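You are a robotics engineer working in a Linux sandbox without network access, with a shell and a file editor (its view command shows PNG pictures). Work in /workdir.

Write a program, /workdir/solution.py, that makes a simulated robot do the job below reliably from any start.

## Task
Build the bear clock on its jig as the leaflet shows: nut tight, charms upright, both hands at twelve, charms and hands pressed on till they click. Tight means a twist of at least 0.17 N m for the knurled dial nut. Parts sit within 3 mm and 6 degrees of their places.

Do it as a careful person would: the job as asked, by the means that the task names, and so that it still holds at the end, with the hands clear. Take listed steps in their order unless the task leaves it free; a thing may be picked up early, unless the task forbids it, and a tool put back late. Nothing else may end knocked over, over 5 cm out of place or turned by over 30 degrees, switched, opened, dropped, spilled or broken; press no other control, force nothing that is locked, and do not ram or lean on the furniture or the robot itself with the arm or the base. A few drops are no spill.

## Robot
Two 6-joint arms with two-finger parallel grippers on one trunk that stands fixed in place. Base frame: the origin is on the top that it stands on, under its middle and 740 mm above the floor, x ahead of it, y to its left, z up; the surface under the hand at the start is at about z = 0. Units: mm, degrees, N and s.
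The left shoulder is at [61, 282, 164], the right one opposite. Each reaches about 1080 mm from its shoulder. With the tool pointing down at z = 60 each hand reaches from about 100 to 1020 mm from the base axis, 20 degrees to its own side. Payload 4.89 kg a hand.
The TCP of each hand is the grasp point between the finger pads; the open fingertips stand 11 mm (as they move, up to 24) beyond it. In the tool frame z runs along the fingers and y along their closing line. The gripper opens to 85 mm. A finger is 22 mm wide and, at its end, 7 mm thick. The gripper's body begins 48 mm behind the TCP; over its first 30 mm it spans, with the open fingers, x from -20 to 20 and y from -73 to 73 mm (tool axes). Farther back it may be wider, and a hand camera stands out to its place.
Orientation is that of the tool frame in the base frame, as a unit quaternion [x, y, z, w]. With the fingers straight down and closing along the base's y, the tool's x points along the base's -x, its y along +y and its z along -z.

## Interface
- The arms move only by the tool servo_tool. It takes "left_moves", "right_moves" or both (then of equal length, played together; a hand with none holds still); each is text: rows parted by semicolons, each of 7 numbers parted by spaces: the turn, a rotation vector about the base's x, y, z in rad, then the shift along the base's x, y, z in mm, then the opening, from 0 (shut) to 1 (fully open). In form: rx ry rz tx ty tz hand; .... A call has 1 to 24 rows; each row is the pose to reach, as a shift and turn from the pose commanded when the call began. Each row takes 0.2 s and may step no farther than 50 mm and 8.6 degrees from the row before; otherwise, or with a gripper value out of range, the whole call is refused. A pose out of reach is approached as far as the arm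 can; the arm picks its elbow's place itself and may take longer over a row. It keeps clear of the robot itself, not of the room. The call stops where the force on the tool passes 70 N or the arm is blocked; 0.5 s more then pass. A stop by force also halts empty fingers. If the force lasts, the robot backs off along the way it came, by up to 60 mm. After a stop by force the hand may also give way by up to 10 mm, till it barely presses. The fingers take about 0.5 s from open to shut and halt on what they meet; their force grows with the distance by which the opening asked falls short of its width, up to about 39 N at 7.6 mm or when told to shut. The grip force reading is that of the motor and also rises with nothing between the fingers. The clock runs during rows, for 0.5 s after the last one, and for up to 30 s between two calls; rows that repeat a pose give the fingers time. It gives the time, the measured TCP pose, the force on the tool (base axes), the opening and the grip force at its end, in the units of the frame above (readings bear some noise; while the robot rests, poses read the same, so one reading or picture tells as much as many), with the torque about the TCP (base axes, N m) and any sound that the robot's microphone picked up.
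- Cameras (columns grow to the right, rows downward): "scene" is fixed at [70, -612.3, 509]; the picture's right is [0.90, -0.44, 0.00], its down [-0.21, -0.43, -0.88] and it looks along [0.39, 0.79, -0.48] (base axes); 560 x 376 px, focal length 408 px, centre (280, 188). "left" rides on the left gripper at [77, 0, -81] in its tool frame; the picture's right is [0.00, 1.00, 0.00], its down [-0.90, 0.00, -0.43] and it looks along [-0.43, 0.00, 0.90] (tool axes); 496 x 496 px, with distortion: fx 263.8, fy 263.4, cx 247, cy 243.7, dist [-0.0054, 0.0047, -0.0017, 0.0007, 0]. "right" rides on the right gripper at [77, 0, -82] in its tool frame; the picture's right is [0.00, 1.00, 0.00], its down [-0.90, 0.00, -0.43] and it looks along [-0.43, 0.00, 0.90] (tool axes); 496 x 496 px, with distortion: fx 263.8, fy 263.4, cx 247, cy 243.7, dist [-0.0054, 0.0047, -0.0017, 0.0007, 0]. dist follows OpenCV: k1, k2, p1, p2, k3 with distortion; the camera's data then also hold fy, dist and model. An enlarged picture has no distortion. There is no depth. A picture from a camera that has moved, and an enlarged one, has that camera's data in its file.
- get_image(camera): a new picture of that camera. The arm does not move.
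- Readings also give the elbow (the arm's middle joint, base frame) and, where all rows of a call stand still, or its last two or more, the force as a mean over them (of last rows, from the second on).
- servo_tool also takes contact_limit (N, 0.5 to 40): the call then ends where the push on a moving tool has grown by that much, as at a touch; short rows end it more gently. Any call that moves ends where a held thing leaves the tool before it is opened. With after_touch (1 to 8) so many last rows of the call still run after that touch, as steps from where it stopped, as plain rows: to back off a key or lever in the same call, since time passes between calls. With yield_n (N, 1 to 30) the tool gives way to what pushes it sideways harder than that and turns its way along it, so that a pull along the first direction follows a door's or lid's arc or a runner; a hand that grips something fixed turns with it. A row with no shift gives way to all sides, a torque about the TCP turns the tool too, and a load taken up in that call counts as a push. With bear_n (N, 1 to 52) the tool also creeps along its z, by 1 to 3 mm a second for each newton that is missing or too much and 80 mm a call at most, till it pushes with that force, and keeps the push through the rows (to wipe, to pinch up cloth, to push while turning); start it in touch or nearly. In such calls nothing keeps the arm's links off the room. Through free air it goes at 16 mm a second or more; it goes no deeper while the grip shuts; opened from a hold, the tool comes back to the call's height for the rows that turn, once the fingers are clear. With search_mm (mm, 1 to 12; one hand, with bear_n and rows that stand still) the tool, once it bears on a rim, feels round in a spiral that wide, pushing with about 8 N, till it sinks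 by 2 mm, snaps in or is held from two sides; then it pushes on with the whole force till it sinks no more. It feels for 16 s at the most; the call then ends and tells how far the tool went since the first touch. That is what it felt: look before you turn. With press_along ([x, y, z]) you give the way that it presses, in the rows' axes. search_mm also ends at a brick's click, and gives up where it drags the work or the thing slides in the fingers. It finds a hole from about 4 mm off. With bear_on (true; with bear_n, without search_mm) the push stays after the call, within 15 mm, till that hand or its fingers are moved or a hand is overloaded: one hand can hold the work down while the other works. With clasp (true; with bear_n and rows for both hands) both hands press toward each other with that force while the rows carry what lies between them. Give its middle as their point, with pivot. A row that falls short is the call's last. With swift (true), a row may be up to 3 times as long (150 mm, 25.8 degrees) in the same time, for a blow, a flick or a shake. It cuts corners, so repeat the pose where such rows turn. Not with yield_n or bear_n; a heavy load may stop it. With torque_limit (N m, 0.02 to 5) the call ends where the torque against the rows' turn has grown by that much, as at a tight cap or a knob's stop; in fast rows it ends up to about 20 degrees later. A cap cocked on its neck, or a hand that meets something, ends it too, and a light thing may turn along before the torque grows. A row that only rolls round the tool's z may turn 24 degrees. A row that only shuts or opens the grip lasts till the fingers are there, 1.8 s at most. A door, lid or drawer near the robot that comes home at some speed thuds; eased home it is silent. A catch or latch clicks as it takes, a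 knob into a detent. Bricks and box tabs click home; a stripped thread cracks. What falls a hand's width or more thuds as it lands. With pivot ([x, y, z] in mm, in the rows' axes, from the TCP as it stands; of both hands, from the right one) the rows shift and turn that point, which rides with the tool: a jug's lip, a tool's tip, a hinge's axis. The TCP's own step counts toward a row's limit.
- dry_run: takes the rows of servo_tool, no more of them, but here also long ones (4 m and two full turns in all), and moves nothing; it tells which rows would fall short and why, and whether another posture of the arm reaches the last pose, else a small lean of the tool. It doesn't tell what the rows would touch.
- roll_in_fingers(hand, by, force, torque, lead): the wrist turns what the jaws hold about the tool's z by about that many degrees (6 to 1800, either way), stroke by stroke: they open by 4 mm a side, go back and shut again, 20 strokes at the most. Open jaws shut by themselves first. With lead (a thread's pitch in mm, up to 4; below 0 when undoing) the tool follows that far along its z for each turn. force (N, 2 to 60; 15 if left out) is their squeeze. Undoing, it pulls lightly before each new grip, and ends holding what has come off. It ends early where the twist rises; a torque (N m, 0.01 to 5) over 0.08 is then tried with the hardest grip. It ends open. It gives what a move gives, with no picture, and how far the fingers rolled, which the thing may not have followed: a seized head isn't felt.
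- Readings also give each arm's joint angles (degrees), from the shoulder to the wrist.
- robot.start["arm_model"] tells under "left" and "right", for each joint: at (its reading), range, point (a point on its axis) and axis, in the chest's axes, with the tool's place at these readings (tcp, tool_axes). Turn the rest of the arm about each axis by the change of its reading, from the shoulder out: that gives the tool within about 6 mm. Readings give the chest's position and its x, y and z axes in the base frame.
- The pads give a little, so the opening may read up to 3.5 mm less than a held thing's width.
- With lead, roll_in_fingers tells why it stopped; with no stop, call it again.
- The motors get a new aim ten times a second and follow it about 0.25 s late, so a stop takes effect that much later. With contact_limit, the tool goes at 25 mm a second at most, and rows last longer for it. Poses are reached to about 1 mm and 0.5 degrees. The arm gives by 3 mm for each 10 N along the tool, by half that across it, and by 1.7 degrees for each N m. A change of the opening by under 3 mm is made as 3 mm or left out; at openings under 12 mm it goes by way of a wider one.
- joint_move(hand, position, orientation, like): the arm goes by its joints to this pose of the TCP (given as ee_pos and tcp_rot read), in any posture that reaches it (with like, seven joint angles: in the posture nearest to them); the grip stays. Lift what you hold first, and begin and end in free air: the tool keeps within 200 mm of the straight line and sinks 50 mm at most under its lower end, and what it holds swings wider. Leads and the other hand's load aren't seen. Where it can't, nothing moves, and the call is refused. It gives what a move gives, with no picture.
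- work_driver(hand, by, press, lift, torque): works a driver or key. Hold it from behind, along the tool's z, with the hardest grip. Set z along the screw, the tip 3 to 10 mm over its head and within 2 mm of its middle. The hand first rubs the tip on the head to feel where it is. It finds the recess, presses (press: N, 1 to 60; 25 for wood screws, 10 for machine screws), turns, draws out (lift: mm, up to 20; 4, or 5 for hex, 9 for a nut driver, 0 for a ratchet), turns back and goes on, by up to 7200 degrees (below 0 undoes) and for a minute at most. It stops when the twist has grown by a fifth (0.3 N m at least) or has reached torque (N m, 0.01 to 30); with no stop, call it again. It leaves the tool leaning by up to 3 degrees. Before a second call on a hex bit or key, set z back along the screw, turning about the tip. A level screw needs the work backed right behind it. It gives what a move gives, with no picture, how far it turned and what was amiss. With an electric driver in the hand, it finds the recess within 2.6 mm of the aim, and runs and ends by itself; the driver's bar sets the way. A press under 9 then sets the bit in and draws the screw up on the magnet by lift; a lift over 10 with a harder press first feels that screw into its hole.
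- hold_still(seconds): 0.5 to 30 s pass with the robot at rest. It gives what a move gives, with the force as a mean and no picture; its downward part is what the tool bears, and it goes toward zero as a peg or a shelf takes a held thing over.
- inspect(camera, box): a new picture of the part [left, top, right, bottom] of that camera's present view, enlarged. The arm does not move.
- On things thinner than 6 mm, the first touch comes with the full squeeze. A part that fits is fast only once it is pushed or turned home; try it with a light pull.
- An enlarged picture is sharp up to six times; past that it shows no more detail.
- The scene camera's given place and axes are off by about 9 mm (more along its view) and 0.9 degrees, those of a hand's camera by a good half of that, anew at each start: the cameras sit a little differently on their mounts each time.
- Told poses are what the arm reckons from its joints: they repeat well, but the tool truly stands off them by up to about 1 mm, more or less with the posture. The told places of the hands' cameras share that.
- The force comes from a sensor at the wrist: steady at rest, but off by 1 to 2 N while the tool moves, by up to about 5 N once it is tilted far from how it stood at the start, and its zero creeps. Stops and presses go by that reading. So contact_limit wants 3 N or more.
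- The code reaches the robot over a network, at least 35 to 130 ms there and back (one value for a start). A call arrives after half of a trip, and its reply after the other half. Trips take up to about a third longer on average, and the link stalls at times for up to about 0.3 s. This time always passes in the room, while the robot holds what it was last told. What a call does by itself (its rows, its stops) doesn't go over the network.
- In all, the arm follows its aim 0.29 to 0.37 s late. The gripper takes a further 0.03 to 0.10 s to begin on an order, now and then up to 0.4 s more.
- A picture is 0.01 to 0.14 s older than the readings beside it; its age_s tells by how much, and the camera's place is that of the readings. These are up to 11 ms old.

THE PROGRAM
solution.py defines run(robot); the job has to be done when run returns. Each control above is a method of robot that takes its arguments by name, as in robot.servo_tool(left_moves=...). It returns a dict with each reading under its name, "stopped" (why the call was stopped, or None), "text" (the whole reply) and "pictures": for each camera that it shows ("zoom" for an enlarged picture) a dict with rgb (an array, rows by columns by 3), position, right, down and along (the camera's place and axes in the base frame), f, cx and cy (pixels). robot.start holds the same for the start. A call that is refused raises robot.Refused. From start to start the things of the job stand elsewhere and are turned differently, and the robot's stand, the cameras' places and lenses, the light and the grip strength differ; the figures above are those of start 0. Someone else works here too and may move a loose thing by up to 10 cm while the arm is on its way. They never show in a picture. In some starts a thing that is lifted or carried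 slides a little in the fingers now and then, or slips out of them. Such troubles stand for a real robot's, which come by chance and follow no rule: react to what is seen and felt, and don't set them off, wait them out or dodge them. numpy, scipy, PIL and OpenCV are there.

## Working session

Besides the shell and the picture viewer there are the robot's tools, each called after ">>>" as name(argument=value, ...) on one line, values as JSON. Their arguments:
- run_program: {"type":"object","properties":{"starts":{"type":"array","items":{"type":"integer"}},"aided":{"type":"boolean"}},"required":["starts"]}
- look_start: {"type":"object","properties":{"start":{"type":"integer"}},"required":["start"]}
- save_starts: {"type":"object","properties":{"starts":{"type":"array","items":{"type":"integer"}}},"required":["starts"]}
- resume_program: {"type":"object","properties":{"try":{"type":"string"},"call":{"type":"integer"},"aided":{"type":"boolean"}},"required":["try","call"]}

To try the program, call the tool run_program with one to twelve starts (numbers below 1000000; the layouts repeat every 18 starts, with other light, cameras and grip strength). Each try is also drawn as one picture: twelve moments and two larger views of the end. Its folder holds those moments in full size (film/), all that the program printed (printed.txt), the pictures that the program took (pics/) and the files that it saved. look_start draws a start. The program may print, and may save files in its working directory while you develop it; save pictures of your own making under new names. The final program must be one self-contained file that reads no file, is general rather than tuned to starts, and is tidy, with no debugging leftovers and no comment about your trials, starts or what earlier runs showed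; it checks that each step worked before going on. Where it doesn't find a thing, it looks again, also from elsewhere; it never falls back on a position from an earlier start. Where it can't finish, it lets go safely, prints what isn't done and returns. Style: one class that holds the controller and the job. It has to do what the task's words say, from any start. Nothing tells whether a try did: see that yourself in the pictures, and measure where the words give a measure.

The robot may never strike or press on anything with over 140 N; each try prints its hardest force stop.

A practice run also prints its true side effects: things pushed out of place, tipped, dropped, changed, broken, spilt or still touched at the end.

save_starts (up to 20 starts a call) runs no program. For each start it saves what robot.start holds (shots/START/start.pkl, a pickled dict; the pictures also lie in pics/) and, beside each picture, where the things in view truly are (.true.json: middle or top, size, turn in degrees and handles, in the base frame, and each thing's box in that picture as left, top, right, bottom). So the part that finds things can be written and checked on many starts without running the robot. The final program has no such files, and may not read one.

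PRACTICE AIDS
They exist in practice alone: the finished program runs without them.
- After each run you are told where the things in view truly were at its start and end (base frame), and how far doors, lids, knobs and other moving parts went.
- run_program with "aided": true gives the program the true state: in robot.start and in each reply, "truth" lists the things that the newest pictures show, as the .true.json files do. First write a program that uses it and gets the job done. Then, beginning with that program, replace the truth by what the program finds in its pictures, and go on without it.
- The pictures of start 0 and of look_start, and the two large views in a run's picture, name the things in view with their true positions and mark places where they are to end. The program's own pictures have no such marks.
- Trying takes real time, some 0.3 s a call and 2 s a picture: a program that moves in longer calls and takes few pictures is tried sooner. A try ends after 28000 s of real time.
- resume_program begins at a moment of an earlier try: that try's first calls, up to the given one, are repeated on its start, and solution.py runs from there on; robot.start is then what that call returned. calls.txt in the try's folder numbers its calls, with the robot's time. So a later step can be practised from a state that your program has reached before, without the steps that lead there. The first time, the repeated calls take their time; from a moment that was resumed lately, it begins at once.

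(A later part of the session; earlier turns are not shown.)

```bash
cd /workdir; ls; ls src runs; cat src/a_head.py
```

```text
__pycache__
build.py
core0.py
dev.py
e_dry.py
e_survey.py
exp.py
last.py
lib.py
m_dial.py
m_dial2.py
m_jig.py
m_jig2.py
m_nest.py
m_parts.py
m_rack.py
pics
runs
sheet.py
shots
solution.py
src
start0
t_dry.py
t_dry2.py
t_kin.py
t_mos.py
t_mot.py
t_stat.py
tmp
vis0.py
runs:
002_start1
003_start12
004_start12
005_start12
006_start12
007_start12
007_start3
007_start6
007_start8
007_start9
008_start12
009_start12
010_start12
011_start12
012_start12
013_start12
014_start12
015_start12
016_start0
016_start1
016_start11
016_start14
016_start15
016_start17
016_start2
016_start3
016_start5
016_start6
016_start7
016_start8
017_start1

src:
a_head.py
b_models.py
c_vision.py
d_motion.py
"""Builds the bear clock: movement, dial, nut, twelve charms, hour hand, minute hand.

Lengths are in mm and angles in degrees. A pose is a 4 x 4 matrix in the base frame. In the
frame of every part, y points to twelve o'clock and z out of the face of the clock.
"""
from itertools import product
from types import SimpleNamespace as Record

import cv2
import numpy as np
from scipy.optimize import least_squares
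from scipy.spatial.transform import Rotation


# ---------------------------------------------------------------------------- geometry

def shift(x=0.0, y=0.0, z=0.0):
    pose = np.eye(4)
    pose[:3, 3] = x, y, z
    return pose


def twist(change):
    """The pose for a shift (first three numbers) and a rotation vector (last three)."""
    pose = shift(*change[:3])
    pose[:3, :3] = cv2.Rodrigues(np.radians(np.array(change[3:6], float)))[0]
    return pose


def turn(axis, angle):
    return twist([0, 0, 0, *(angle * (axis == name) for name in "xyz")])


def planar(x, y, z, yaw):
    return shift(x, y, z) @ turn("z", yaw)


def inverse(pose):
    return np.linalg.inv(pose)


def apply(pose, points):
    return np.asarray(points) @ pose[:3, :3].T + pose[:3, 3]


def unit(vectors):
    return vectors / np.maximum(np.linalg.norm(vectors, axis=-1, keepdims=True), 1e-9)


def wrap(angle, period=360):
    return (angle + period / 2) % period - period / 2


def yaw_of(pose):
    return np.degrees(np.arctan2(pose[1, 0] - pose[0, 1], pose[0, 0] + pose[1, 1]))


def tilt_of(pose):
    return np.degrees(np.arccos(np.clip(pose[2, 2], -1, 1)))


def rotation_between(start, end):
    """The rotation vector (rad, base axes) that turns one pose into the other."""
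    return Rotation.from_matrix(end[:3, :3] @ start[:3, :3].T).as_rotvec()


def apart(a, b):
    """Distance and angle between two poses."""
    return np.linalg.norm(a[:3, 3] - b[:3, 3]), np.degrees(np.linalg.norm(rotation_between(a, b)))


def between(start, end, share):
    pose = twist([0, 0, 0, *np.degrees(rotation_between(start, end)) * share]) @ start
    pose[:3, 3] = start[:3, 3] + (end[:3, 3] - start[:3, 3]) * share
    return pose


def solid(pose, half_x, half_y, low, high, rounding=0.0):
    """An obstacle: a box whose upright edges may be rounded, as far as to a cylinder."""
    return Record(into=inverse(pose @ shift(z=(low + high) / 2)), rounding=rounding,
                  half=np.array([half_x - rounding, half_y - rounding, (high - low) / 2]))


def column(pose, radius, low, high):
    return solid(pose, radius, radius, low, high, radius)


def distance_to(body, points):
    """Signed distance of points from a solid."""
    x, y, z = np.moveaxis(np.abs(apply(body.into, points)) - body.half, -1, 0)
    side = np.hypot(np.maximum(x, 0), np.maximum(y, 0)) + np.minimum(np.maximum(x, y), 0) - body.rounding
    return np.hypot(np.maximum(side, 0), np.maximum(z, 0)) + np.minimum(np.maximum(side, z), 0)


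# ---------------------------------------------------------------------------- the robot's build

SIDE = {"left": 1, "right": -1}
OTHER = {"left": "right", "right": "left"}
SHOULDER = {hand: np.array([60.0, 420.0 * side, 164.0]) for hand, side in SIDE.items()}
UPPER_ARM, FOREARM, SIDE_STEP, WRIST, TOOL = 425.0, 392.0, 134.0, 100.0, 242.0
JOINT_LOW = np.array([-165, -90, 10, -60, 25, -170])
JOINT_HIGH = np.array([165, 108, 158, 265, 155, 170])
PARKED = np.array([90.0, -22, 57, 35, 90, 0])
DOWN = np.diag([-1.0, 1, -1, 1])
FULL_OPENING = 85.0
PICTURE = 496
ROWS = 22
SELF_MARGIN = 22.0


def fingertip(opening):
    """How far the fingertips stand beyond the TCP."""
    return np.interp(opening, [15, 30, 45, 60, 85], [24, 23.5, 21.7, 18.8, 11])


def joints_for(hand, poses):
    """The six joint angles for each tool pose, elbow up; NaN where there are none."""
    poses = np.reshape(poses, (-1, 4, 4))
    side, x, z = SIDE[hand], poses[:, :3, 0], poses[:, :3, 2]
    wrist = poses[:, :3, 3] - TOOL * z - SHOULDER[hand]
    with np.errstate(invalid="ignore", divide="ignore"):
        heading = np.arctan2(wrist[:, 1], wrist[:, 0]) + side * np.arcsin(SIDE_STEP / np.hypot(*wrist[:, :2].T))
        ahead = np.stack([np.cos(heading), np.sin(heading), 0 * heading], 1)
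        across = np.cross([0, 0, 1], ahead)
        link = unit(np.cross(z, across))
        out, up = ((wrist - WRIST * link) * ahead).sum(1), (wrist - WRIST * link)[:, 2]
        elbow = np.arccos((out ** 2 + up ** 2 - UPPER_ARM ** 2 - FOREARM ** 2) / (2 * UPPER_ARM * FOREARM))
        lift = np.arctan2(out, up) - np.arctan2(FOREARM * np.sin(elbow), UPPER_ARM + FOREARM * np.cos(elbow))
        joints = np.degrees(np.stack([
            -side * wrap(heading, 2 * np.pi), lift, elbow,
            lift + elbow + np.pi / 2 - np.arctan2((link * ahead).sum(1), link[:, 2]),
            np.pi / 2 + side * np.arcsin((z * across).sum(1)),
            side * np.arctan2((np.cross(link, x) * z).sum(1), -(link * x).sum(1))], 1))
    return joints


def arm_at(hand, joints):
    """The tool poses for rows of joint angles, and spheres that cover the arm's links."""
    q, side = np.radians(np.reshape(joints, (-1, 6))).T[:, :, None], SIDE[hand]
    ahead = np.hstack([np.cos(q[0]), -side * np.sin(q[0]), 0 * q[0]])
    across = np.cross([0, 0, 1], ahead)
    upper, fore, link = (np.sin(a) * ahead + np.cos(a) * np.array([0, 0, 1])
                         for a in (q[1], q[1] + q[2], q[1] + q[2] + np.pi / 2 - q[3]))
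    z = np.sin(q[4]) * np.cross(across, link) - side * np.cos(q[4]) * across
    x = -np.cos(q[5]) * link + side * np.sin(q[5]) * np.cross(z, link)
    axes = np.stack([-side * across, upper, fore, link, z], 1)
    tools = np.tile(np.eye(4), (len(z), 1, 1))
    tools[:, :3, :3] = np.stack([x, np.cross(z, x), z], 2)
    tools[:, :3, 3] = SHOULDER[hand] + np.array([SIDE_STEP, UPPER_ARM, FOREARM, WRIST, TOOL]) @ axes
    return tools, SHOULDER[hand] + LINKS[:, :5] @ axes


# Spheres on the links: steps sideways, along the upper arm, the forearm, the wrist link and the
# tool; then the radius, and the number of the link.
LINKS = np.array(
    [[side, 0, 0, 0, 0, 63, 0] for side in (0, 40, 80, 120, 155)]
    + [[138, along, 0, 0, 0, 54, 0] for along in range(60, 400, 45)]
    + [[side, UPPER_ARM, 0, 0, 0, 62, 1] for side in (10, 55, 100, 145)]
    + [[7, UPPER_ARM, along, 0, 0, 46, 1] for along in range(70, 380, 40)]
    + [[side, UPPER_ARM, FOREARM, 0, 0, 46, 2] for side in (-10, 30, 70, 110)]
    + [[SIDE_STEP, UPPER_ARM, FOREARM, along, 0, 46, 2] for along in (-10, 30, 70)]
    + [[SIDE_STEP, UPPER_ARM, FOREARM, WRIST, along, 45, 3] for along in (-15, 20, 55, 90, 120, 145)], float)


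def gripper_spheres(opening):
    """Spheres (x, y, z, radius in the tool frame) that cover the gripper and its camera."""
    pad, tip = opening / 2, fingertip(opening)
    finger = [(x, pad + y, tip, 0) for x in (-11, -5.5, 0, 5.5, 11) for y in (0, 7.5)]
    finger += [(x, pad + 3.7, tip - z, 4.2) for x in (-7.3, 0, 7.3) for z in (5, 11, 17)]
    finger += [(x, pad + 7, tip - z, 7.5) for x in (-4.5, 4.5) for z in (25, 35)]
    linkage = ((pad + 15, tip - 50), (pad / 2 + 37, tip / 2 - 58), (52 + pad / 5, -78), (pad / 2 + 10, -52), (24, -75))
    finger += [(x, y, z, 15) for x in (-7, 7) for y, z in linkage]
    camera = [(84, -9, -96, 27), (84, 9, -96, 27), (52, 0, -118, 24)]
    return np.vstack([finger, np.array(finger) * [1, -1, 1, 1], camera])


WRIST_ON = np.searchsorted(LINKS[:, 6], 2)
PEDESTALS = [column(shift(x, y), radius, 0, top) for x, y, _ in SHOULDER.values() for radius, top in ((77, 30), (66, 105))]
MAST = [column(np.eye(4), 48, 0, 85), solid(shift(-10), 94, 40, 75, 125, 20),
        column(shift(-8, 0, 105) @ turn("y", -13), 28, 0, 750), solid(shift(-180), 100, 90, 740, 1000)]
STANDING = np.array([(x, y, z, 76 - z / 8) for x, y, _ in SHOULDER.values() for z in (10, 50, 90)]
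                    + [(0, 0, 20, 48), (0, 0, 60, 48)] + [(x, 0, 100, 40) for x in (-60, -20, 20, 55)]
                    + [(-8 - 0.23 * z, 0, 105 + z, 26) for z in range(30, 500, 30)])


def steps_between(hand, a, b, distance, angle):
    """Into how many steps a joint-space line is cut for none to pass the distance or the angle."""
    tools = arm_at(hand, np.linspace(a, b, 13))[0]
    shifts = np.linalg.norm(np.diff(tools[:, :3, 3], axis=0), axis=1)
    turns = np.degrees(Rotation.from_matrix(tools[1:, :3, :3] @ tools[:-1, :3, :3].transpose(0, 2, 1)).magnitude())
    return int(max(12 * shifts.max() / distance, 12 * turns.max() / angle, np.abs(a - b).max() / angle / 1.5)) + 1
```

```bash
cd /workdir; cat src/b_models.py; cat src/c_vision.py
```

```text
# ---------------------------------------------------------------------------- the kit

def ring(radius, count=24, centre=(0, 0), first=0.0):
    angles = np.radians(first + np.arange(count) * 360 / count)
    return np.c_[np.cos(angles), np.sin(angles)] * radius + centre


def rectangle(half_x, half_y, centre=(0, 0)):
    return np.array([[-half_x, -half_y], [half_x, -half_y], [half_x, half_y], [-half_x, half_y]], float) + centre


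def mirrored(right_half):
    right_half = np.array(right_half, float)
    return np.vstack([right_half, right_half[-2:0:-1] * [-1, 1]])


def lifted(outline, height):
    return np.c_[outline, np.full(len(outline), height)]


def along(outline, height, count):
    """Evenly spaced points of a closed outline with its direction there: rows of six numbers."""
    closed = np.vstack([outline, outline[:1]])
    length = np.r_[0, np.cumsum(np.linalg.norm(np.diff(closed, axis=0), axis=1))]
    places = (np.arange(count) + 0.5) * length[-1] / count
    here, before, after = (np.c_[np.interp(places + step, length, closed[:, 0]), np.interp(places + step, length, closed[:, 1])]
                           for step in (0, -0.2, 0.2))
    return np.c_[lifted(here, height), lifted(unit(after - before), 0)]


def circle(radius, height, count, centre=(0, 0)):
    return along(ring(radius, 96, centre), height, count)


def hour_mark(hour):
    """The place of a charm in the dial's frame."""
    return 86 * np.sin(np.radians(30 * hour)), 86 * np.cos(np.radians(30 * hour))


BOARD_TOP, NEST_FLOOR, POST_TOP, DIAL_TOP = 12.0, 46.2, 61.2, 71.3
POSTS = ring(99.3, 8, first=22.5)
EAR_BEARINGS = (48.75, 131.25)
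EARS = np.array([[76.4, 87.1], [-76.4, 87.1]])
RACK_HOLES = [(56 * (across - 1.5), 56 * (row - 1), 5 - row) for across in range(4) for row in range(3)]

JIG_EDGES = np.vstack([along(rectangle(112, 112), BOARD_TOP, 64), along(rectangle(36.4, 36.4), 52, 24)]
                      + [circle(3.8, 14.3, 8, corner) for corner in rectangle(98, 98)]
                      + [circle(6.5, POST_TOP, 8, post) for post in POSTS])
RACK_EDGES = np.vstack([along(rectangle(112, 84), BOARD_TOP, 56)] + [circle(r, BOARD_TOP, 8, (x, y)) for x, y, r in RACK_HOLES])
BLOCK_EDGES = along(rectangle(50, 50), 60, 40)
DIAL_EDGES = np.vstack(
    [[row for row in circle(108, 0, 90) if np.linalg.norm(EARS - row[:2], axis=1).min() > 30]]
    + [[row for row in circle(27, 0, 28, ear) if np.hypot(*row[:2]) > 112] for ear in EARS]
    + [circle(5 - hour % 3, 0, 12, hour_mark(hour)) for hour in range(12)]
    + [circle(13.5, 0, 16, (side * 80.2, 91.5)) for side in (1, -1)] + [circle(5.9, 0, 10, (side * 34.4, 22)) for side in (1, -1)])

# How things look from above: outlines painted in turn, 1 for their colour and -1 for its absence.
JIG_PLAN = [(rectangle(126, 126), -1), (rectangle(112, 112), 1), (rectangle(48, 48), 0), (rectangle(34, 34), -1)]
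RACK_PLAN = [(rectangle(126, 98), -1), (rectangle(112, 84), 1)]
BLOCK_PLAN = [(rectangle(76, 76), -1), (rectangle(50, 50), 1)]
DIAL_PLAN = ([(ring(122, 48), -1)] + [(ring(41, 24, ear), -1) for ear in EARS] + [(ring(108, 48), 1)]
             + [(ring(27, 24, ear), 1) for ear in EARS] + [(ring(15, 24, ear * 1.05), -1) for ear in EARS]
             + [(ring(20, 24, (0, -32)), -1)])
LEAFLET_PLAN = [(rectangle(250, 18), -1), (rectangle(210, 9, (0, 9)), 1)]


def jig_solids(pose):
    walls = [solid(pose, 40, 40, 0, NEST_FLOOR - 0.5)] + [solid(pose @ shift(x, y), 11.5, 11.5, 0, 52) for x, y in rectangle(25, 25)]
    return [solid(pose, 112, 112, 0, BOARD_TOP)] + walls + [column(pose @ shift(x, y), 7.5, 0, POST_TOP) for x, y in POSTS]


def dial_solids(pose):
    return [column(pose, 108, -9, 0)] + [column(pose @ shift(x, y), 27, -9, 0) for x, y in EARS]


def leaflet_solids(pose):
    """The leaning sheet and its stand, from the middle of the sheet's foot."""
    return [solid(pose @ turn("x", -27) @ shift(y=40), 215, 45, -20, 302), solid(pose @ shift(y=160), 215, 40, 0, 265)]


# ---------------------------------------------------------------------------- pictures

def camera_pose(shown):
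    left, _, right = np.linalg.svd(np.array([shown["right"], shown["down"], shown["along"]], float).T)
    pose = shift(*shown["position"])
    pose[:3, :3] = left @ right
    return pose


def project(picture, points, camera=None):
    camera = picture.camera if camera is None else camera
    seen = (np.asarray(points) - camera[:3, 3]) @ camera[:3, :3]
    return seen[..., :2] / np.maximum(seen[..., 2:], 1e-3) * picture.focal + picture.centre


def rays(picture, pixels):
    pixels = (np.asarray(pixels, float) - picture.centre) / picture.focal
    return unit(np.concatenate([pixels, np.ones_like(pixels[..., :1])], -1) @ picture.camera[:3, :3].T)


def on_plane(picture, pixels, height):
    lines, eye = rays(picture, pixels), picture.camera[:3, 3]
    return eye + lines * (height - eye[2]) / np.minimum(lines[..., 2:], -1e-3)


def log_colours(rgb, blur=0.8):
    """Per pixel: log of red over green, log of green over blue, and log of the brightness."""
    smooth = cv2.GaussianBlur(np.asarray(rgb, np.float32), (0, 0), blur) + 4
    red, green, blue = np.moveaxis(np.log(smooth), 2, 0)
    return np.dstack([red - green, green - blue, np.log(smooth.mean(2))])


def table_tint(images):
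    """The commonest wooden hue in the images: the table, against which colours are judged."""
    hues = np.vstack([log_colours(rgb)[::4, ::4, :2].reshape(-1, 2) for rgb in images])
    tint = np.array([0.25, 0.27])
    for radius in (0.2, 0.12, 0.08, 0.05, 0.05):
        near = np.linalg.norm(hues - tint, axis=1) < radius
        tint = hues[near].mean(0) if near.any() else tint
    return tint


def colours(rgb, tint):
    """Redness, yellowness and brightness, all zero on the bare table."""
    logs = log_colours(rgb) - np.r_[tint, 0].astype(np.float32)
    table = np.hypot(logs[..., 0], logs[..., 1]) < 0.08
    logs[..., 2] -= np.median(logs[..., 2][table]) if table.mean() > 0.03 else 4.8
    return logs


def ramp(values, zero, one):
    return np.clip((values - zero) / (one - zero), 0, 1)


def sample(image, pixels, outside=0):
    pixels = np.asarray(pixels, np.float32)
    return cv2.remap(image, pixels.reshape(len(pixels), -1, 2), None, cv2.INTER_LINEAR,
                     borderValue=(outside,) * 4).reshape(pixels.shape[:-1] + image.shape[2:])


def paint(mask, pixels, value=1):
    cv2.fillPoly(mask, [np.round(np.clip(pixels, -4000, 4000) * 8).astype(np.int32)], value, shift=3)


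def robot_mask(picture):
    """1 where the picture may show the robot itself."""
    mask = np.zeros((PICTURE, PICTURE), np.uint8)
    pad, tip = picture.opening / 2, fingertip(picture.opening)
    for side in (1, -1):
        corners = [(x, side * y, z) for x in (-11.5, 11.5) for y in (pad - 0.3, pad + 8) for z in (tip + 0.5, tip - 40)]
        paint(mask, cv2.convexHull(project(picture, apply(picture.tool, corners)).astype(np.float32))[:, 0])
    hand = gripper_spheres(picture.opening)[:-3]
    spheres = [np.c_[apply(picture.tool, hand[:, :3]), hand[:, 3]][hand[:, 3] > 5], STANDING]
    spheres += [np.c_[arm_at(name, joints)[1][0], LINKS[:, 5] + 3][:WRIST_ON] for name, joints in picture.joints.items()]
    for *centre, radius in np.vstack(spheres):
        line = np.array(centre) - picture.camera[:3, 3]
        if line @ picture.camera[:3, 2] > 1.2 * radius:
            across = unit(np.cross(line, picture.camera[:3, 0]))
            paint(mask, project(picture, centre + ring(1.04 * radius, 16) @ [across, unit(np.cross(line, across))]))
    return mask


# ---------------------------------------------------------------------------- finding large things

CELL = 4.0


def pale_wood(picture):
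    return ramp(picture.colours[..., 1] - picture.colours[..., 0], 0.05, 0.12)


def dark_wood(picture):
    red, yellow, bright = np.moveaxis(picture.colours, 2, 0)
    return ramp(red + yellow, 0.1, 0.25) * ramp(yellow - red, 0.13, 0.08) * ramp(bright, -0.5, -0.2)


def paper(picture):
    red, yellow, bright = np.moveaxis(picture.colours, 2, 0)
    return ramp(red, -0.07, -0.13) * ramp(red, -0.45, -0.35) * ramp(bright, 0.0, 0.2)


def match_plan(pictures, colour, plan, height, yaws, avoid=()):
    """Where a plan fits best on the pictures as seen from above: (agreement up to 1, pose)."""
    xs, ys = np.arange(-60, 860, CELL), np.arange(-1100, 1400, CELL)
    cells = np.stack([*np.meshgrid(xs, ys), np.full((len(ys), len(xs)), height)], 2)
    total, weight = np.zeros((2, len(ys), len(xs)), np.float32)
    for picture in pictures:
        pixels, free = project(picture, cells), 1 - picture.robot.astype(np.float32)
        total += sample(cv2.blur((2 * colour(picture) - 1).astype(np.float32) * free, (3, 3)), pixels)
        weight += sample(free, pixels)
    mosaic = total / np.maximum(weight, 1)
    allowed = np.ones(mosaic.shape, np.float32)
    for pose, radius in avoid:
        allowed[np.linalg.norm(cells[..., :2] - pose[:2, 3], axis=2) < radius] = 0
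    half = int(np.linalg.norm(np.vstack([outline for outline, _ in plan]), axis=1).max() / CELL) + 1
    best = 0.0, np.eye(4)
    for yaw in yaws:
        template = np.zeros((2 * half + 1, 2 * half + 1), np.float32)
        for outline, value in plan:
            paint(template, outline @ turn("z", yaw)[:2, :2].T / CELL + half, value)
        template /= 2 * np.where(template > 0, (template > 0).sum(), (template < 0).sum())
        _, score, _, (across, down) = cv2.minMaxLoc(cv2.filter2D(mosaic, -1, template, borderType=cv2.BORDER_CONSTANT) * allowed)
        if score > best[0]:
            best = score, planar(xs[across], ys[down], 0, yaw)
    return best


# ---------------------------------------------------------------------------- fitting poses

FLAT, FREE = [0, 1, 5], [0, 1, 2, 3, 4, 5]


def find_edges(picture, field, edges, pose, camera, reach):
    """Looks across each projected edge point for the nearest strong step in the field.

    In a field of one channel only a step from inside to outside counts. Returns the points in
    view, the pixel found for each, the edge's normal there, and whether there was a step.
    """
    pixels = project(picture, apply(pose, edges[:, :3]), camera)
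    tangents = unit(project(picture, apply(pose, edges[:, :3] + 0.1 * edges[:, 3:]), camera) - pixels)
    normals = tangents[:, ::-1] * [-1, 1]
    steps = np.arange(-int(reach) - 3, int(reach) + 4.0)
    lines = pixels[:, None] + steps[:, None] * normals[:, None]
    profile = sum(sample(field, lines + offset * tangents[:, None]) for offset in (-1.5, 0, 1.5)) / 3
    slope = profile[:, :-2] - profile[:, 2:]
    slope = np.linalg.norm(slope, axis=2) / 50 if field.ndim == 3 else slope
    steps = steps[1:-1]
    peak = np.argmax((slope * np.exp(-0.5 * (steps / reach) ** 2))[:, 1:-1], 1) + 1
    before, at, after = (slope[np.arange(len(peak)), peak + k] for k in (-1, 0, 1))
    found = (at >= np.maximum(before, after)) & (at > 0.12)
    offsets = steps[peak] + found * 0.5 * (before - after) / np.minimum(before - 2 * at + after, -1e-6)
    free = sample(picture.robot, lines[:, [len(steps) // 2 - 2, len(steps) // 2 + 4]], 1).max(1) == 0
    return edges[free, :3], (pixels + normals * offsets[:, None])[free], normals[free], found[free]


def fit_pose(pictures, pose, evidence, reaches, free=FREE, calibrate=False, slack=None):
    """Moves a model till its edges lie on those in the pictures.

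    evidence(picture, pose) gives the field to search and the model's edges; reaches are the search
    widths (mm), round by round; free names the freedoms, in the model's frame, and slack how far
    they are expected to be off. With calibrate, the camera's error is fitted too.
    Returns the pose, the share of the edge points that agree, and the camera's error.
    """
    change = np.zeros(12)
    free = list(free) + list(range(6, 12)) * calibrate
    stiffness = 1 / np.r_[np.full(6, 1e3) if slack is None else slack, [10] * 3, [1] * 3][free]
    agreement = 0.0
    for reach in reaches:
        now, error = pose @ twist(change[:6]), twist(change[6:])
        seen = []
        for picture in pictures:
            scale = picture.focal / np.linalg.norm(now[:3, 3] - picture.camera[:3, 3])
            field, edges = evidence(picture, now)
            if len(edges):
                seen.append((picture, max(1.0, 0.3 * scale),
                             *find_edges(picture, field, edges, now, picture.camera @ error, max(2.0, reach * scale))))
        if sum(found.sum() for *_, found in seen) < 12:
            return pose, 0.0, np.eye(4)

        def misses(values):
            change[free] = values
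            model, camera_error = pose @ twist(change[:6]), twist(change[6:])
            return np.concatenate(
                [((project(picture, apply(model, points), picture.camera @ camera_error) - pixels) * normals).sum(1)[found] / grain
                 for picture, grain, points, pixels, normals, found in seen] + [values * stiffness])

        fitted = least_squares(misses, change[free], loss="cauchy", f_scale=max(0.5, reach / 2), max_nfev=8)
        agreement = (np.abs(misses(fitted.x)[:-len(free)]) < 1.2).sum() / sum(len(found) for *_, found in seen)
    return pose @ twist(change[:6]), agreement, twist(change[6:])


def printed(edges):
    """Evidence for a model whose edges show as any change of colour."""
    return lambda picture, pose: (picture.smooth, edges)


def part_solids(part):
    return []
```

```bash
cd /workdir; cat src/d_motion.py; cat dev.py build.py lib.py t_stat.py
```

```text
class ClockBuilder:
    """Controls the two arms and builds the clock."""

    def __init__(self, robot):
        self.robot = robot
        self.state = robot.start
        self.heard = ""
        self.random = np.random.default_rng(0)
        self.opening = {hand: FULL_OPENING for hand in SIDE}
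        self.load = {hand: np.zeros((0, 4)) for hand in SIDE}
        self.mount, self.lens, self.mount_error, self.white = {}, {}, {}, {}
        for hand in SIDE:
            shown = robot.start["pictures"][hand]
            self.mount[hand] = inverse(self.tool(hand)) @ camera_pose(shown)
            self.lens[hand] = shown["f"], np.array([shown["cx"], shown["cy"]])
            self.mount_error[hand] = np.eye(4)
        self.room = {"table": [solid(np.eye(4), 3000, 3000, -100, 0)], "mast": MAST,
                     "unexplored": [solid(shift(1000 + start), 1000, 3000, 0, top) for start, top in ((-200, 85), (300, 160), (560, 275))],
                     "walls": self.walls(800, -800, 800)}
        self.jig = self.rack = self.dial = None
        self.parts = []
        self.sightings = []
        self.done = []

    # ------------------------------------------------------------------------ readings

    def command(self, name, **arguments):
        reply = getattr(self.robot, name)(**arguments)
        if "left_ee_pos" in reply:
            self.state = reply
        self.heard += str(reply.get("heard") or "") + " "
        return reply

    def tool(self, hand):
        pose = shift(*self.state[hand + "_ee_pos"])
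        pose[:3, :3] = Rotation.from_quat(self.state[hand + "_tcp_rot"]).as_matrix()
        return pose

    def joints(self, hand):
        read = np.delete(np.array(self.state[hand + "_joint angles"], float), 2)
        solved = joints_for(hand, self.tool(hand))[0]
        return solved if np.abs(solved - read).max() < 5 else read

    def width(self, hand):
        return self.state[hand + "_gripper_width"]

    # ------------------------------------------------------------------------ keeping clear

    @staticmethod
    def walls(ahead, right, left):
        """Solids that fence the arms in."""
        return [solid(shift(ahead + 500), 500, 3000, 0, 2000), solid(shift(y=right - 500), 3000, 500, 0, 2000),
                solid(shift(y=left + 500), 3000, 500, 0, 2000)]

    def obstacles(self, ignore=()):
        """The solids of the room and of the parts, except those named or given in ignore."""
        bodies = [body for name, group in self.room.items() if name not in [i for i in ignore if isinstance(i, str)]
                  for body in group]
        return bodies + [body for part in self.parts if not any(part is i for i in ignore) for body in part_solids(part)]

    def spheres(self, hand, joints, opening, load):
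        tools, links = arm_at(hand, joints)
        local = np.vstack([gripper_spheres(opening), load])
        carried = local[:, :3] @ tools[:, :3, :3].transpose(0, 2, 1) + tools[:, None, :3, 3]
        return np.concatenate([links, carried], 1), np.r_[LINKS[:, 5], local[:, 3]]

    def clearance(self, hand, joints, bodies, opening=None, load=None, other=PARKED):
        """For each row of joint angles, how far the arm stays from the bodies, itself and the other arm."""
        joints = np.reshape(joints, (-1, 6))
        result = np.full(len(joints), -np.inf)
        out = (UPPER_ARM * np.sin(np.radians(joints[:, 1])) + FOREARM * np.sin(np.radians(joints[:, 1:3].sum(1)))
               + WRIST * np.cos(np.radians(joints[:, 1:3].sum(1) - joints[:, 3])))
        valid = ((joints >= JOINT_LOW) & (joints <= JOINT_HIGH)).all(1) & (out > 60)
        if not valid.any():
            return result
        centres, radii = self.spheres(hand, joints[valid], self.width(hand) if opening is None else opening,
                                      self.load[hand] if load is None else load)
        gaps = [(distance_to(body, centres[:, WRIST_ON:]) - radii[WRIST_ON:]).min(1) for body in PEDESTALS]
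        for body in bodies:
            near = distance_to(body, centres[:, len(LINKS) - 1]) < (np.inf if body.half[2] > 20 or len(self.load[hand]) > 30 else 260)
            gaps.append(np.full(len(centres), np.inf))
            gaps[-1][near] = (distance_to(body, centres[near]) - radii).min(1, initial=np.inf)
        link = np.r_[LINKS[:, 6], np.full(len(radii) - len(LINKS), 4)]
        inner, outer = link <= 1, (link >= 2) & (radii > 7)
        pairs = np.linalg.norm(centres[:, inner, None] - centres[:, None, outer], axis=3) - radii[inner, None] - radii[outer]
        gaps.append(pairs[:, link[outer] - link[inner, None] >= 2].min(1) - SELF_MARGIN)
        others, other_radii = self.spheres(OTHER[hand], other, self.width(OTHER[hand]), self.load[OTHER[hand]])
        mine, theirs = radii > 7, other_radii > 7
        pairs = np.linalg.norm(centres[:, mine, None] - others[0, theirs], axis=3)
        gaps.append((pairs - radii[mine, None] - other_radii[theirs]).min((1, 2)) - SELF_MARGIN)
        result[valid] = np.min(gaps, 0)
        return result

    def route(self, hand, goal, ignore=()):
        """Postures from the present one to the goal, with clear joint-space lines between them."""
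        start, bodies, other = self.joints(hand), self.obstacles(ignore), self.joints(OTHER[hand])
        ends = self.clearance(hand, [start, goal], bodies, other=other)
        known = {}

        def clear(a, b):
            key = a.tobytes() + b.tobytes()
            if key not in known:
                postures = np.linspace(a, b, 2 * steps_between(hand, a, b, 36, 8) + 1)
                need = np.full(len(postures), 12.0)
                for end, gap in zip((start, goal), ends):
                    need = np.minimum(need, gap - 1 + np.abs(postures - end).max(1) / 2)
                known[key] = (self.clearance(hand, postures, bodies, other=other) >= need).all()
            return known[key]

        def displaced(posture, offset):
            return joints_for(hand, shift(*offset) @ arm_at(hand, posture)[0][0])[0]

        def detours():
            yield []
            for height in (30, 60, 100, 160, 240):
                over_start, over_goal = displaced(start, (0, 0, height)), displaced(goal, (0, 0, height))
                yield from ([over_goal], [over_start], [over_start, over_goal])
            for attempt in range(400):
                shares = self.random.uniform([0, 0.2, 0.75], [0.25, 0.8, 1])[self.random.random(3) < 0.7]
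                yield [displaced(start + (goal - start) * share, self.random.normal([0, 0, 50], 40 + attempt / 3))
                       for share in shares]

        for stops in detours():
            path = [start, *stops, goal]
            if (self.clearance(hand, stops, bodies, other=other) > 0).all() and all(map(clear, path, path[1:])):
                return path
        return None

    # ------------------------------------------------------------------------ moving

    def follow(self, hand, poses, **options):
        """Sends tool poses as rows. Returns why the arm stopped early, or None."""
        for first in range(0, len(poses), ROWS):
            now = self.tool(hand)
            rows = [[*rotation_between(now, pose), *(pose - now)[:3, 3], self.opening[hand] / FULL_OPENING]
                    for pose in poses[first:first + ROWS]]
            text = ";".join(" ".join("%.5f" % number for number in row) for row in rows)
            reply = self.command("servo_tool", **{hand + "_moves": text}, **options)
            if reply["stopped"]:
                return reply["stopped"]
            if apart(self.tool(hand), poses[first:first + ROWS][-1])[0] > 15:
                return "fell short"
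        return None

    def slide(self, hand, goal, step=30.0, rest=0, **options):
        """Moves the tool along a straight line."""
        now = self.tool(hand)
        distance, angle = apart(now, goal)
        count = int(max(distance / step, angle / 6)) + 1
        poses = [between(now, goal, (row + 1) / count) for row in range(count)]
        return self.follow(hand, poses + [goal] * rest, **options)

    def settle(self, hand, goal, tolerance=0.35):
        """Corrects the tool's pose till it is at the goal."""
        for _ in range(4):
            distance, angle = apart(self.tool(hand), goal)
            if distance < tolerance and angle < 0.4:
                break
            self.slide(hand, goal, rest=1)

    def set_opening(self, hand, opening):
        self.opening[hand] = min(opening, FULL_OPENING)
        self.follow(hand, [self.tool(hand)] * 2)

    def move_joints(self, hand, goal, ignore=(), pace=1.0):
        """Takes a clear way to a posture and tells whether the arm got there."""
        path = self.route(hand, goal, ignore)
        if path is None:
            self.note("no route", hand, goal)  #dev
            return False
        poses = []
        for a, b in zip(path, path[1:]):
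            leg = list(arm_at(hand, np.linspace(a, b, steps_between(hand, a, b, 44 * pace, 7.6 * pace) + 1)[1:])[0])
            poses += leg + leg[-1:]
        stopped = self.follow(hand, poses)
        distance, angle = apart(self.tool(hand), poses[-1])
        if stopped or distance > 4 or angle > 2: self.note("MOVE FAILED", hand, stopped, distance, angle, self.state["text"][-400:])  #dev
        return not stopped and distance < 4 and angle < 2

    def park(self, hand):
        if np.abs(self.joints(hand) - PARKED).max() > 3 and not self.move_joints(hand, PARKED):
            self.retreat(hand)
            if not self.move_joints(hand, PARKED):
                raise RuntimeError("the %s arm finds no way out of the work area" % hand)

    def travel(self, hand, goal, ignore=(), pace=1.0):
        """Takes the tool to a pose, with the other arm parked, and tells whether it got there."""
        self.park(OTHER[hand])
        return self.move_joints(hand, joints_for(hand, goal)[0], ignore, pace)

    def retreat(self, hand, distance=60.0, ignore=()):
        """Backs the tool off, straight up or along its own axis, whichever keeps it clearer."""
        now, bodies = self.tool(hand), self.obstacles(ignore)
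        goals = [shift(z=distance) @ now, now @ shift(z=-distance), shift(z=distance / 2) @ now, now @ shift(z=-distance / 2)]
        gaps = self.clearance(hand, joints_for(hand, goals), bodies)
        self.slide(hand, goals[np.argmax(np.minimum(gaps, 5))], step=20)

    # ------------------------------------------------------------------------ looking

    def photograph(self, hand, target=None, span=None):
        """A picture from the hand's camera, enlarged to a span (mm) round the target."""
        box = [0, 0, PICTURE, PICTURE]
        if target is not None:
            focal, centre = self.lens[hand]
            seen = apply(inverse(self.tool(hand) @ self.mount[hand] @ self.mount_error[hand]), target)
            half = int(np.clip(span / 2 / seen[2] * focal, 42, PICTURE / 2))
            left, top = np.clip(seen[:2] / seen[2] * focal + centre, half, PICTURE - half).astype(int) - half
            box = [int(left), int(top), int(left + 2 * half), int(top + 2 * half)]
        shown = self.command("inspect", camera=hand, box=box)["pictures"]["zoom"]
        picture = Record(hand=hand, rgb=np.asarray(shown["rgb"]), told=camera_pose(shown), focal=shown["f"],
                         centre=np.array([shown["cx"], shown["cy"]]) - 0.5, tool=self.tool(hand), opening=self.width(hand))
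        picture.camera = picture.told @ self.mount_error[hand]
        self.keep(picture, target)  #dev
        return picture

    def viewpoints(self, hand, target, distance, span, slant, unlike=()):
        """Clear tool poses that see the target, the best first.

        The line of sight is wanted at the slant from the vertical, and away from the lines of
        the pictures in unlike.
        """
        mount = self.mount[hand] @ self.mount_error[hand]
        above_fingers = min(18.0, np.degrees(span / 2 / distance))
        sight = (mount @ turn("x", above_fingers))[:3, 2]
        level = np.degrees(np.arctan2(-sight[0], sight[2]))
        poses, costs = [], []
        for yaw, lean, stretch in product(range(-180, 180, 20), (-45, -32, -20, -8, 8, 20, 32, 45), (1.0, 1.3, 1.7)):
            pose = turn("z", yaw) @ turn("y", level - lean) @ DOWN
            line = pose[:3, :3] @ sight
            poses.append(shift(*(target - distance * stretch * line - pose[:3, :3] @ mount[:3, 3])) @ pose)
            angles = [np.degrees(np.arccos(min(1, line @ unit(target - other.camera[:3, 3])))) for other in unlike]
            costs.append(abs(abs(lean) - slant) / 15 + 5 * (stretch - 1) + max(0, 35 - min(angles, default=35)) / 5)
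        joints = joints_for(hand, poses)
        effort = np.abs(joints - self.joints(hand)).max(1) / 100 + np.abs(joints[:, 5]) / 200
        bodies = self.obstacles()
        tall = [body for name, group in self.room.items() if name != "unexplored" for body in group] + PEDESTALS
        for index in np.argsort(costs + effort)[:np.isfinite(effort).sum()]:
            if self.clearance(hand, joints[index], bodies)[0] < 12:
                continue
            ray = np.linspace(apply(poses[index], mount[:3, 3]), target + [0, 0, 15], 30)[:-2]
            links = np.vstack([arm_at(hand, joints[index])[1][0, :WRIST_ON], arm_at(OTHER[hand], PARKED)[1][0, :WRIST_ON]])
            if (np.linalg.norm(ray[:, None] - links, axis=2).min() > 75
                    and all(distance_to(body, ray).min() > 5 for body in tall)):
                yield poses[index]

    def look(self, hand, target, distance, span, slant=25, unlike=()):
        """Moves the hand to see the target and returns a picture, or None where it cannot."""
        target = np.array(target, float)
        for _, pose in zip(range(3), self.viewpoints(hand, target, distance, span, slant, unlike)):
            if self.travel(hand, pose):
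                return self.photograph(hand, target, span)
        return None


# ---- development harness
import pickle as _pk, time as _tm, traceback as _tb, os as _os
np.set_printoptions(precision=2, suppress=True, linewidth=170)
class _Rec:
    def __init__(s, r):
        s.r = r; s.start = r.start; s.Refused = r.Refused; s.calls = []; s.n = FIRST_CALL; s.truth = r.start.get('truth')
    def __getattr__(s, name):
        def f(**k):
            s.n += 1
            try: rep = getattr(s.r, name)(**k)
            except s.Refused as e:
                s.calls.append((name, k, ('refused', str(e)))); raise
            lite = {a: b for a, b in rep.items() if a != 'pictures'}
            lite['pictures'] = {c: {a: (cv2.imencode('.png', np.asarray(b))[1] if a == 'rgb' else b) for a, b in p.items()} for c, p in (rep.get('pictures') or {}).items()}
            s.calls.append((name, k, lite)); return rep
        return f
def _note(self, *a):
    with open('log.txt', 'a') as f: print('%4d %6.1f' % (self.robot.n, self.state['clock']), *[round(float(x), 2) if isinstance(x, (float, np.floating)) else x for x in a], file=f)
def _keep(self, p, target):
    p.call = self.robot.n; p.target = target; p.tag = getattr(self, 'tag', '')
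    _PICS.append({k: v for k, v in vars(p).items() if k != 'rgb'})
def _snap(self, name):
    d = {k: v for k, v in vars(self).items() if k not in ('robot', 'state')}
    _pk.dump(d, open('state_%d.pkl' % self.robot.n, 'wb')); self.note('=====', name)
_PICS = []
FIRST_CALL = 0
ClockBuilder.note = _note; ClockBuilder.keep = _keep; ClockBuilder.snap = _snap
def _dump(r):
    st = {a: b for a, b in r.start.items()}
    _pk.dump(dict(start=st, calls=r.calls, pics=_PICS, first=FIRST_CALL), open('rec.pkl', 'wb'))
def _show(T): return '(%.1f %.1f %.1f yaw %.1f tilt %.1f)' % (*T[:3, 3], yaw_of(T), tilt_of(T))
def run(robot):
    r = _Rec(robot); t = _tm.process_time()
    try: experiment(r)
    except Exception:
        print(_tb.format_exc()[-900:])
    finally:
        _dump(r); print('cpu %.0f s' % (_tm.process_time() - t))
"""build.py [experiment.py] -> dev solution.py ; build.py final -> clean solution.py"""
import sys,glob,re
def source(): return ''.join(open(f).read() for f in sorted(glob.glob('/workdir/src/*.py')))
if __name__=='__main__':
    s=source()
    if sys.argv[1]=='final': s=''.join(l for l in s.splitlines(True) if not l.rstrip().endswith('#dev'))
    else: s+=open('/workdir/dev.py').read()+'\n'+open(sys.argv[1]).read()
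    open('/workdir/solution.py','w').write(s); compile(s,'solution.py','exec'); print(len(s.splitlines()),'lines')
"offline access: from lib import * gives the program's names and loaders"
import sys,pickle,glob,json,time,os
sys.path.insert(0,'/workdir')
import build
exec(compile(build.source()+open('/workdir/dev.py').read(),'/workdir/tmp/all.py','exec'))
open('/workdir/tmp/all.py','w').write(build.source()+open('/workdir/dev.py').read())
from sheet import sheet
show=_show
def rec(run): return pickle.load(open(f'/workdir/runs/{run}/rec.pkl','rb'))
def pics(run,R=None):
    R=R or rec(run); out=[]
    for p in R['pics']:
        p=Record(**p); p.rgb=cv2.imdecode(R['calls'][p.call-1-R['first']][2]['pictures']['zoom']['rgb'],1); out.append(p)
    return out
def bgr(p): return p.rgb[...,::-1].copy()
class Fake:
    class Refused(Exception): pass
    def __init__(s,start): s.start=start; s.n=0
def offline(start):
    b=ClockBuilder(Fake(start)); b.note=lambda *a:print(*a); return b
def truth(s):
    T={}
    for f in glob.glob(f'/workdir/shots/{s%18}/pics/*.true.json'):
        for t in json.load(open(f))['things']: T[(t['name'],tuple(t['centre']))]=t
    return list(T.values())
def develop(run,tints=None):
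    R=rec(run); P=pics(run,R)
    tints={h:table_tint([R['start']['pictures'][h]['rgb']]+[p.rgb for p in P if p.hand==h][:8]) for h in SIDE}
    for p in P:
        if not hasattr(p,'joints'): p.joints={p.hand:joints_for(p.hand,p.tool)[0],OTHER[p.hand]:PARKED}
        p.colours=colours(p.rgb,tints[p.hand]); p.smooth=cv2.GaussianBlur(p.rgb.astype(np.float32),(0,0),0.8); p.robot=robot_mask(p)
    return P
def overlay(p,pts,im=None,col=(0,255,0)):
    im=bgr(p) if im is None else im
    for u in project(p,pts):
        if abs(u).max()<3000: cv2.circle(im,(int(round(u[0])),int(round(u[1]))),1,col,-1)
    return im
from lib import *
out={}
for s in (0,1,2,3,5,6,7,8,11,14,15,17):
    P=develop(f'016_start{s}'); S=P[:7]; t=time.time()
    s1,_=match_plan(P[:1],pale_wood,JIG_PLAN,12,range(-135,-45,3))
    sj,J=match_plan(S,pale_wood,JIG_PLAN,12,range(-135,-45,3))
    sr,K=match_plan(S,pale_wood,RACK_PLAN,12,range(-180,0,3),[(J,150)])
    L=[p for p in P[7:] if p.hand=='left']
    J1,a0,_=fit_pose(L,J,printed(JIG_EDGES),[12,8],FLAT)
    J2,a,E=fit_pose(L,J1,printed(JIG_EDGES),[12,8,5,3,2,1,1],FLAT,True)
    for p in P:
        if p.hand=='left': p.camera=p.told@E; p.robot=robot_mask(p)
    K,ak,_=fit_pose(S,K,printed(RACK_EDGES),[10,5,2],FLAT)
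    sd,D,z=max([(*match_plan(S,pale_wood,DIAL_PLAN,z,range(0,360,6),[(J,120),(K,100)]),z) for z in(9,45,69)],key=lambda r:r[0])
    D,ad,_=fit_pose(S,shift(z=z)@D,printed(DIAL_EDGES),[15,10,6,4,2,2])
    sl,F=match_plan(S,paper,LEAFLET_PLAN,0,range(-130,-49,2))
    sl2,F2=match_plan(S,paper,LEAFLET_PLAN,0,range(-130,-49,2),[(F,400)])
    sb,B=match_plan(S,dark_wood,BLOCK_PLAN,60,range(0,90,5),[(J,130),(K,110)])
    print(s,'jig %.2f/%.2f %.2f'%(s1,sj,a),show(J2),E[:3,3],'rack %.2f %.2f'%(sr,ak),K[:2,3],'\n   dial %.2f %.2f'%(sd,ad),show(D),'leaf %.2f'%sl,F[:2,3],round(yaw_of(F)),'%.2f'%sl2,F2[:2,3],'block %.2f'%sb,B[:2,3],'%.1fs'%(time.time()-t))
    out[s]=dict(jig=J2,rack=K,dial=D,leaf=F,E=E)
pickle.dump(out,open('tmp/static.pkl','wb'))
```

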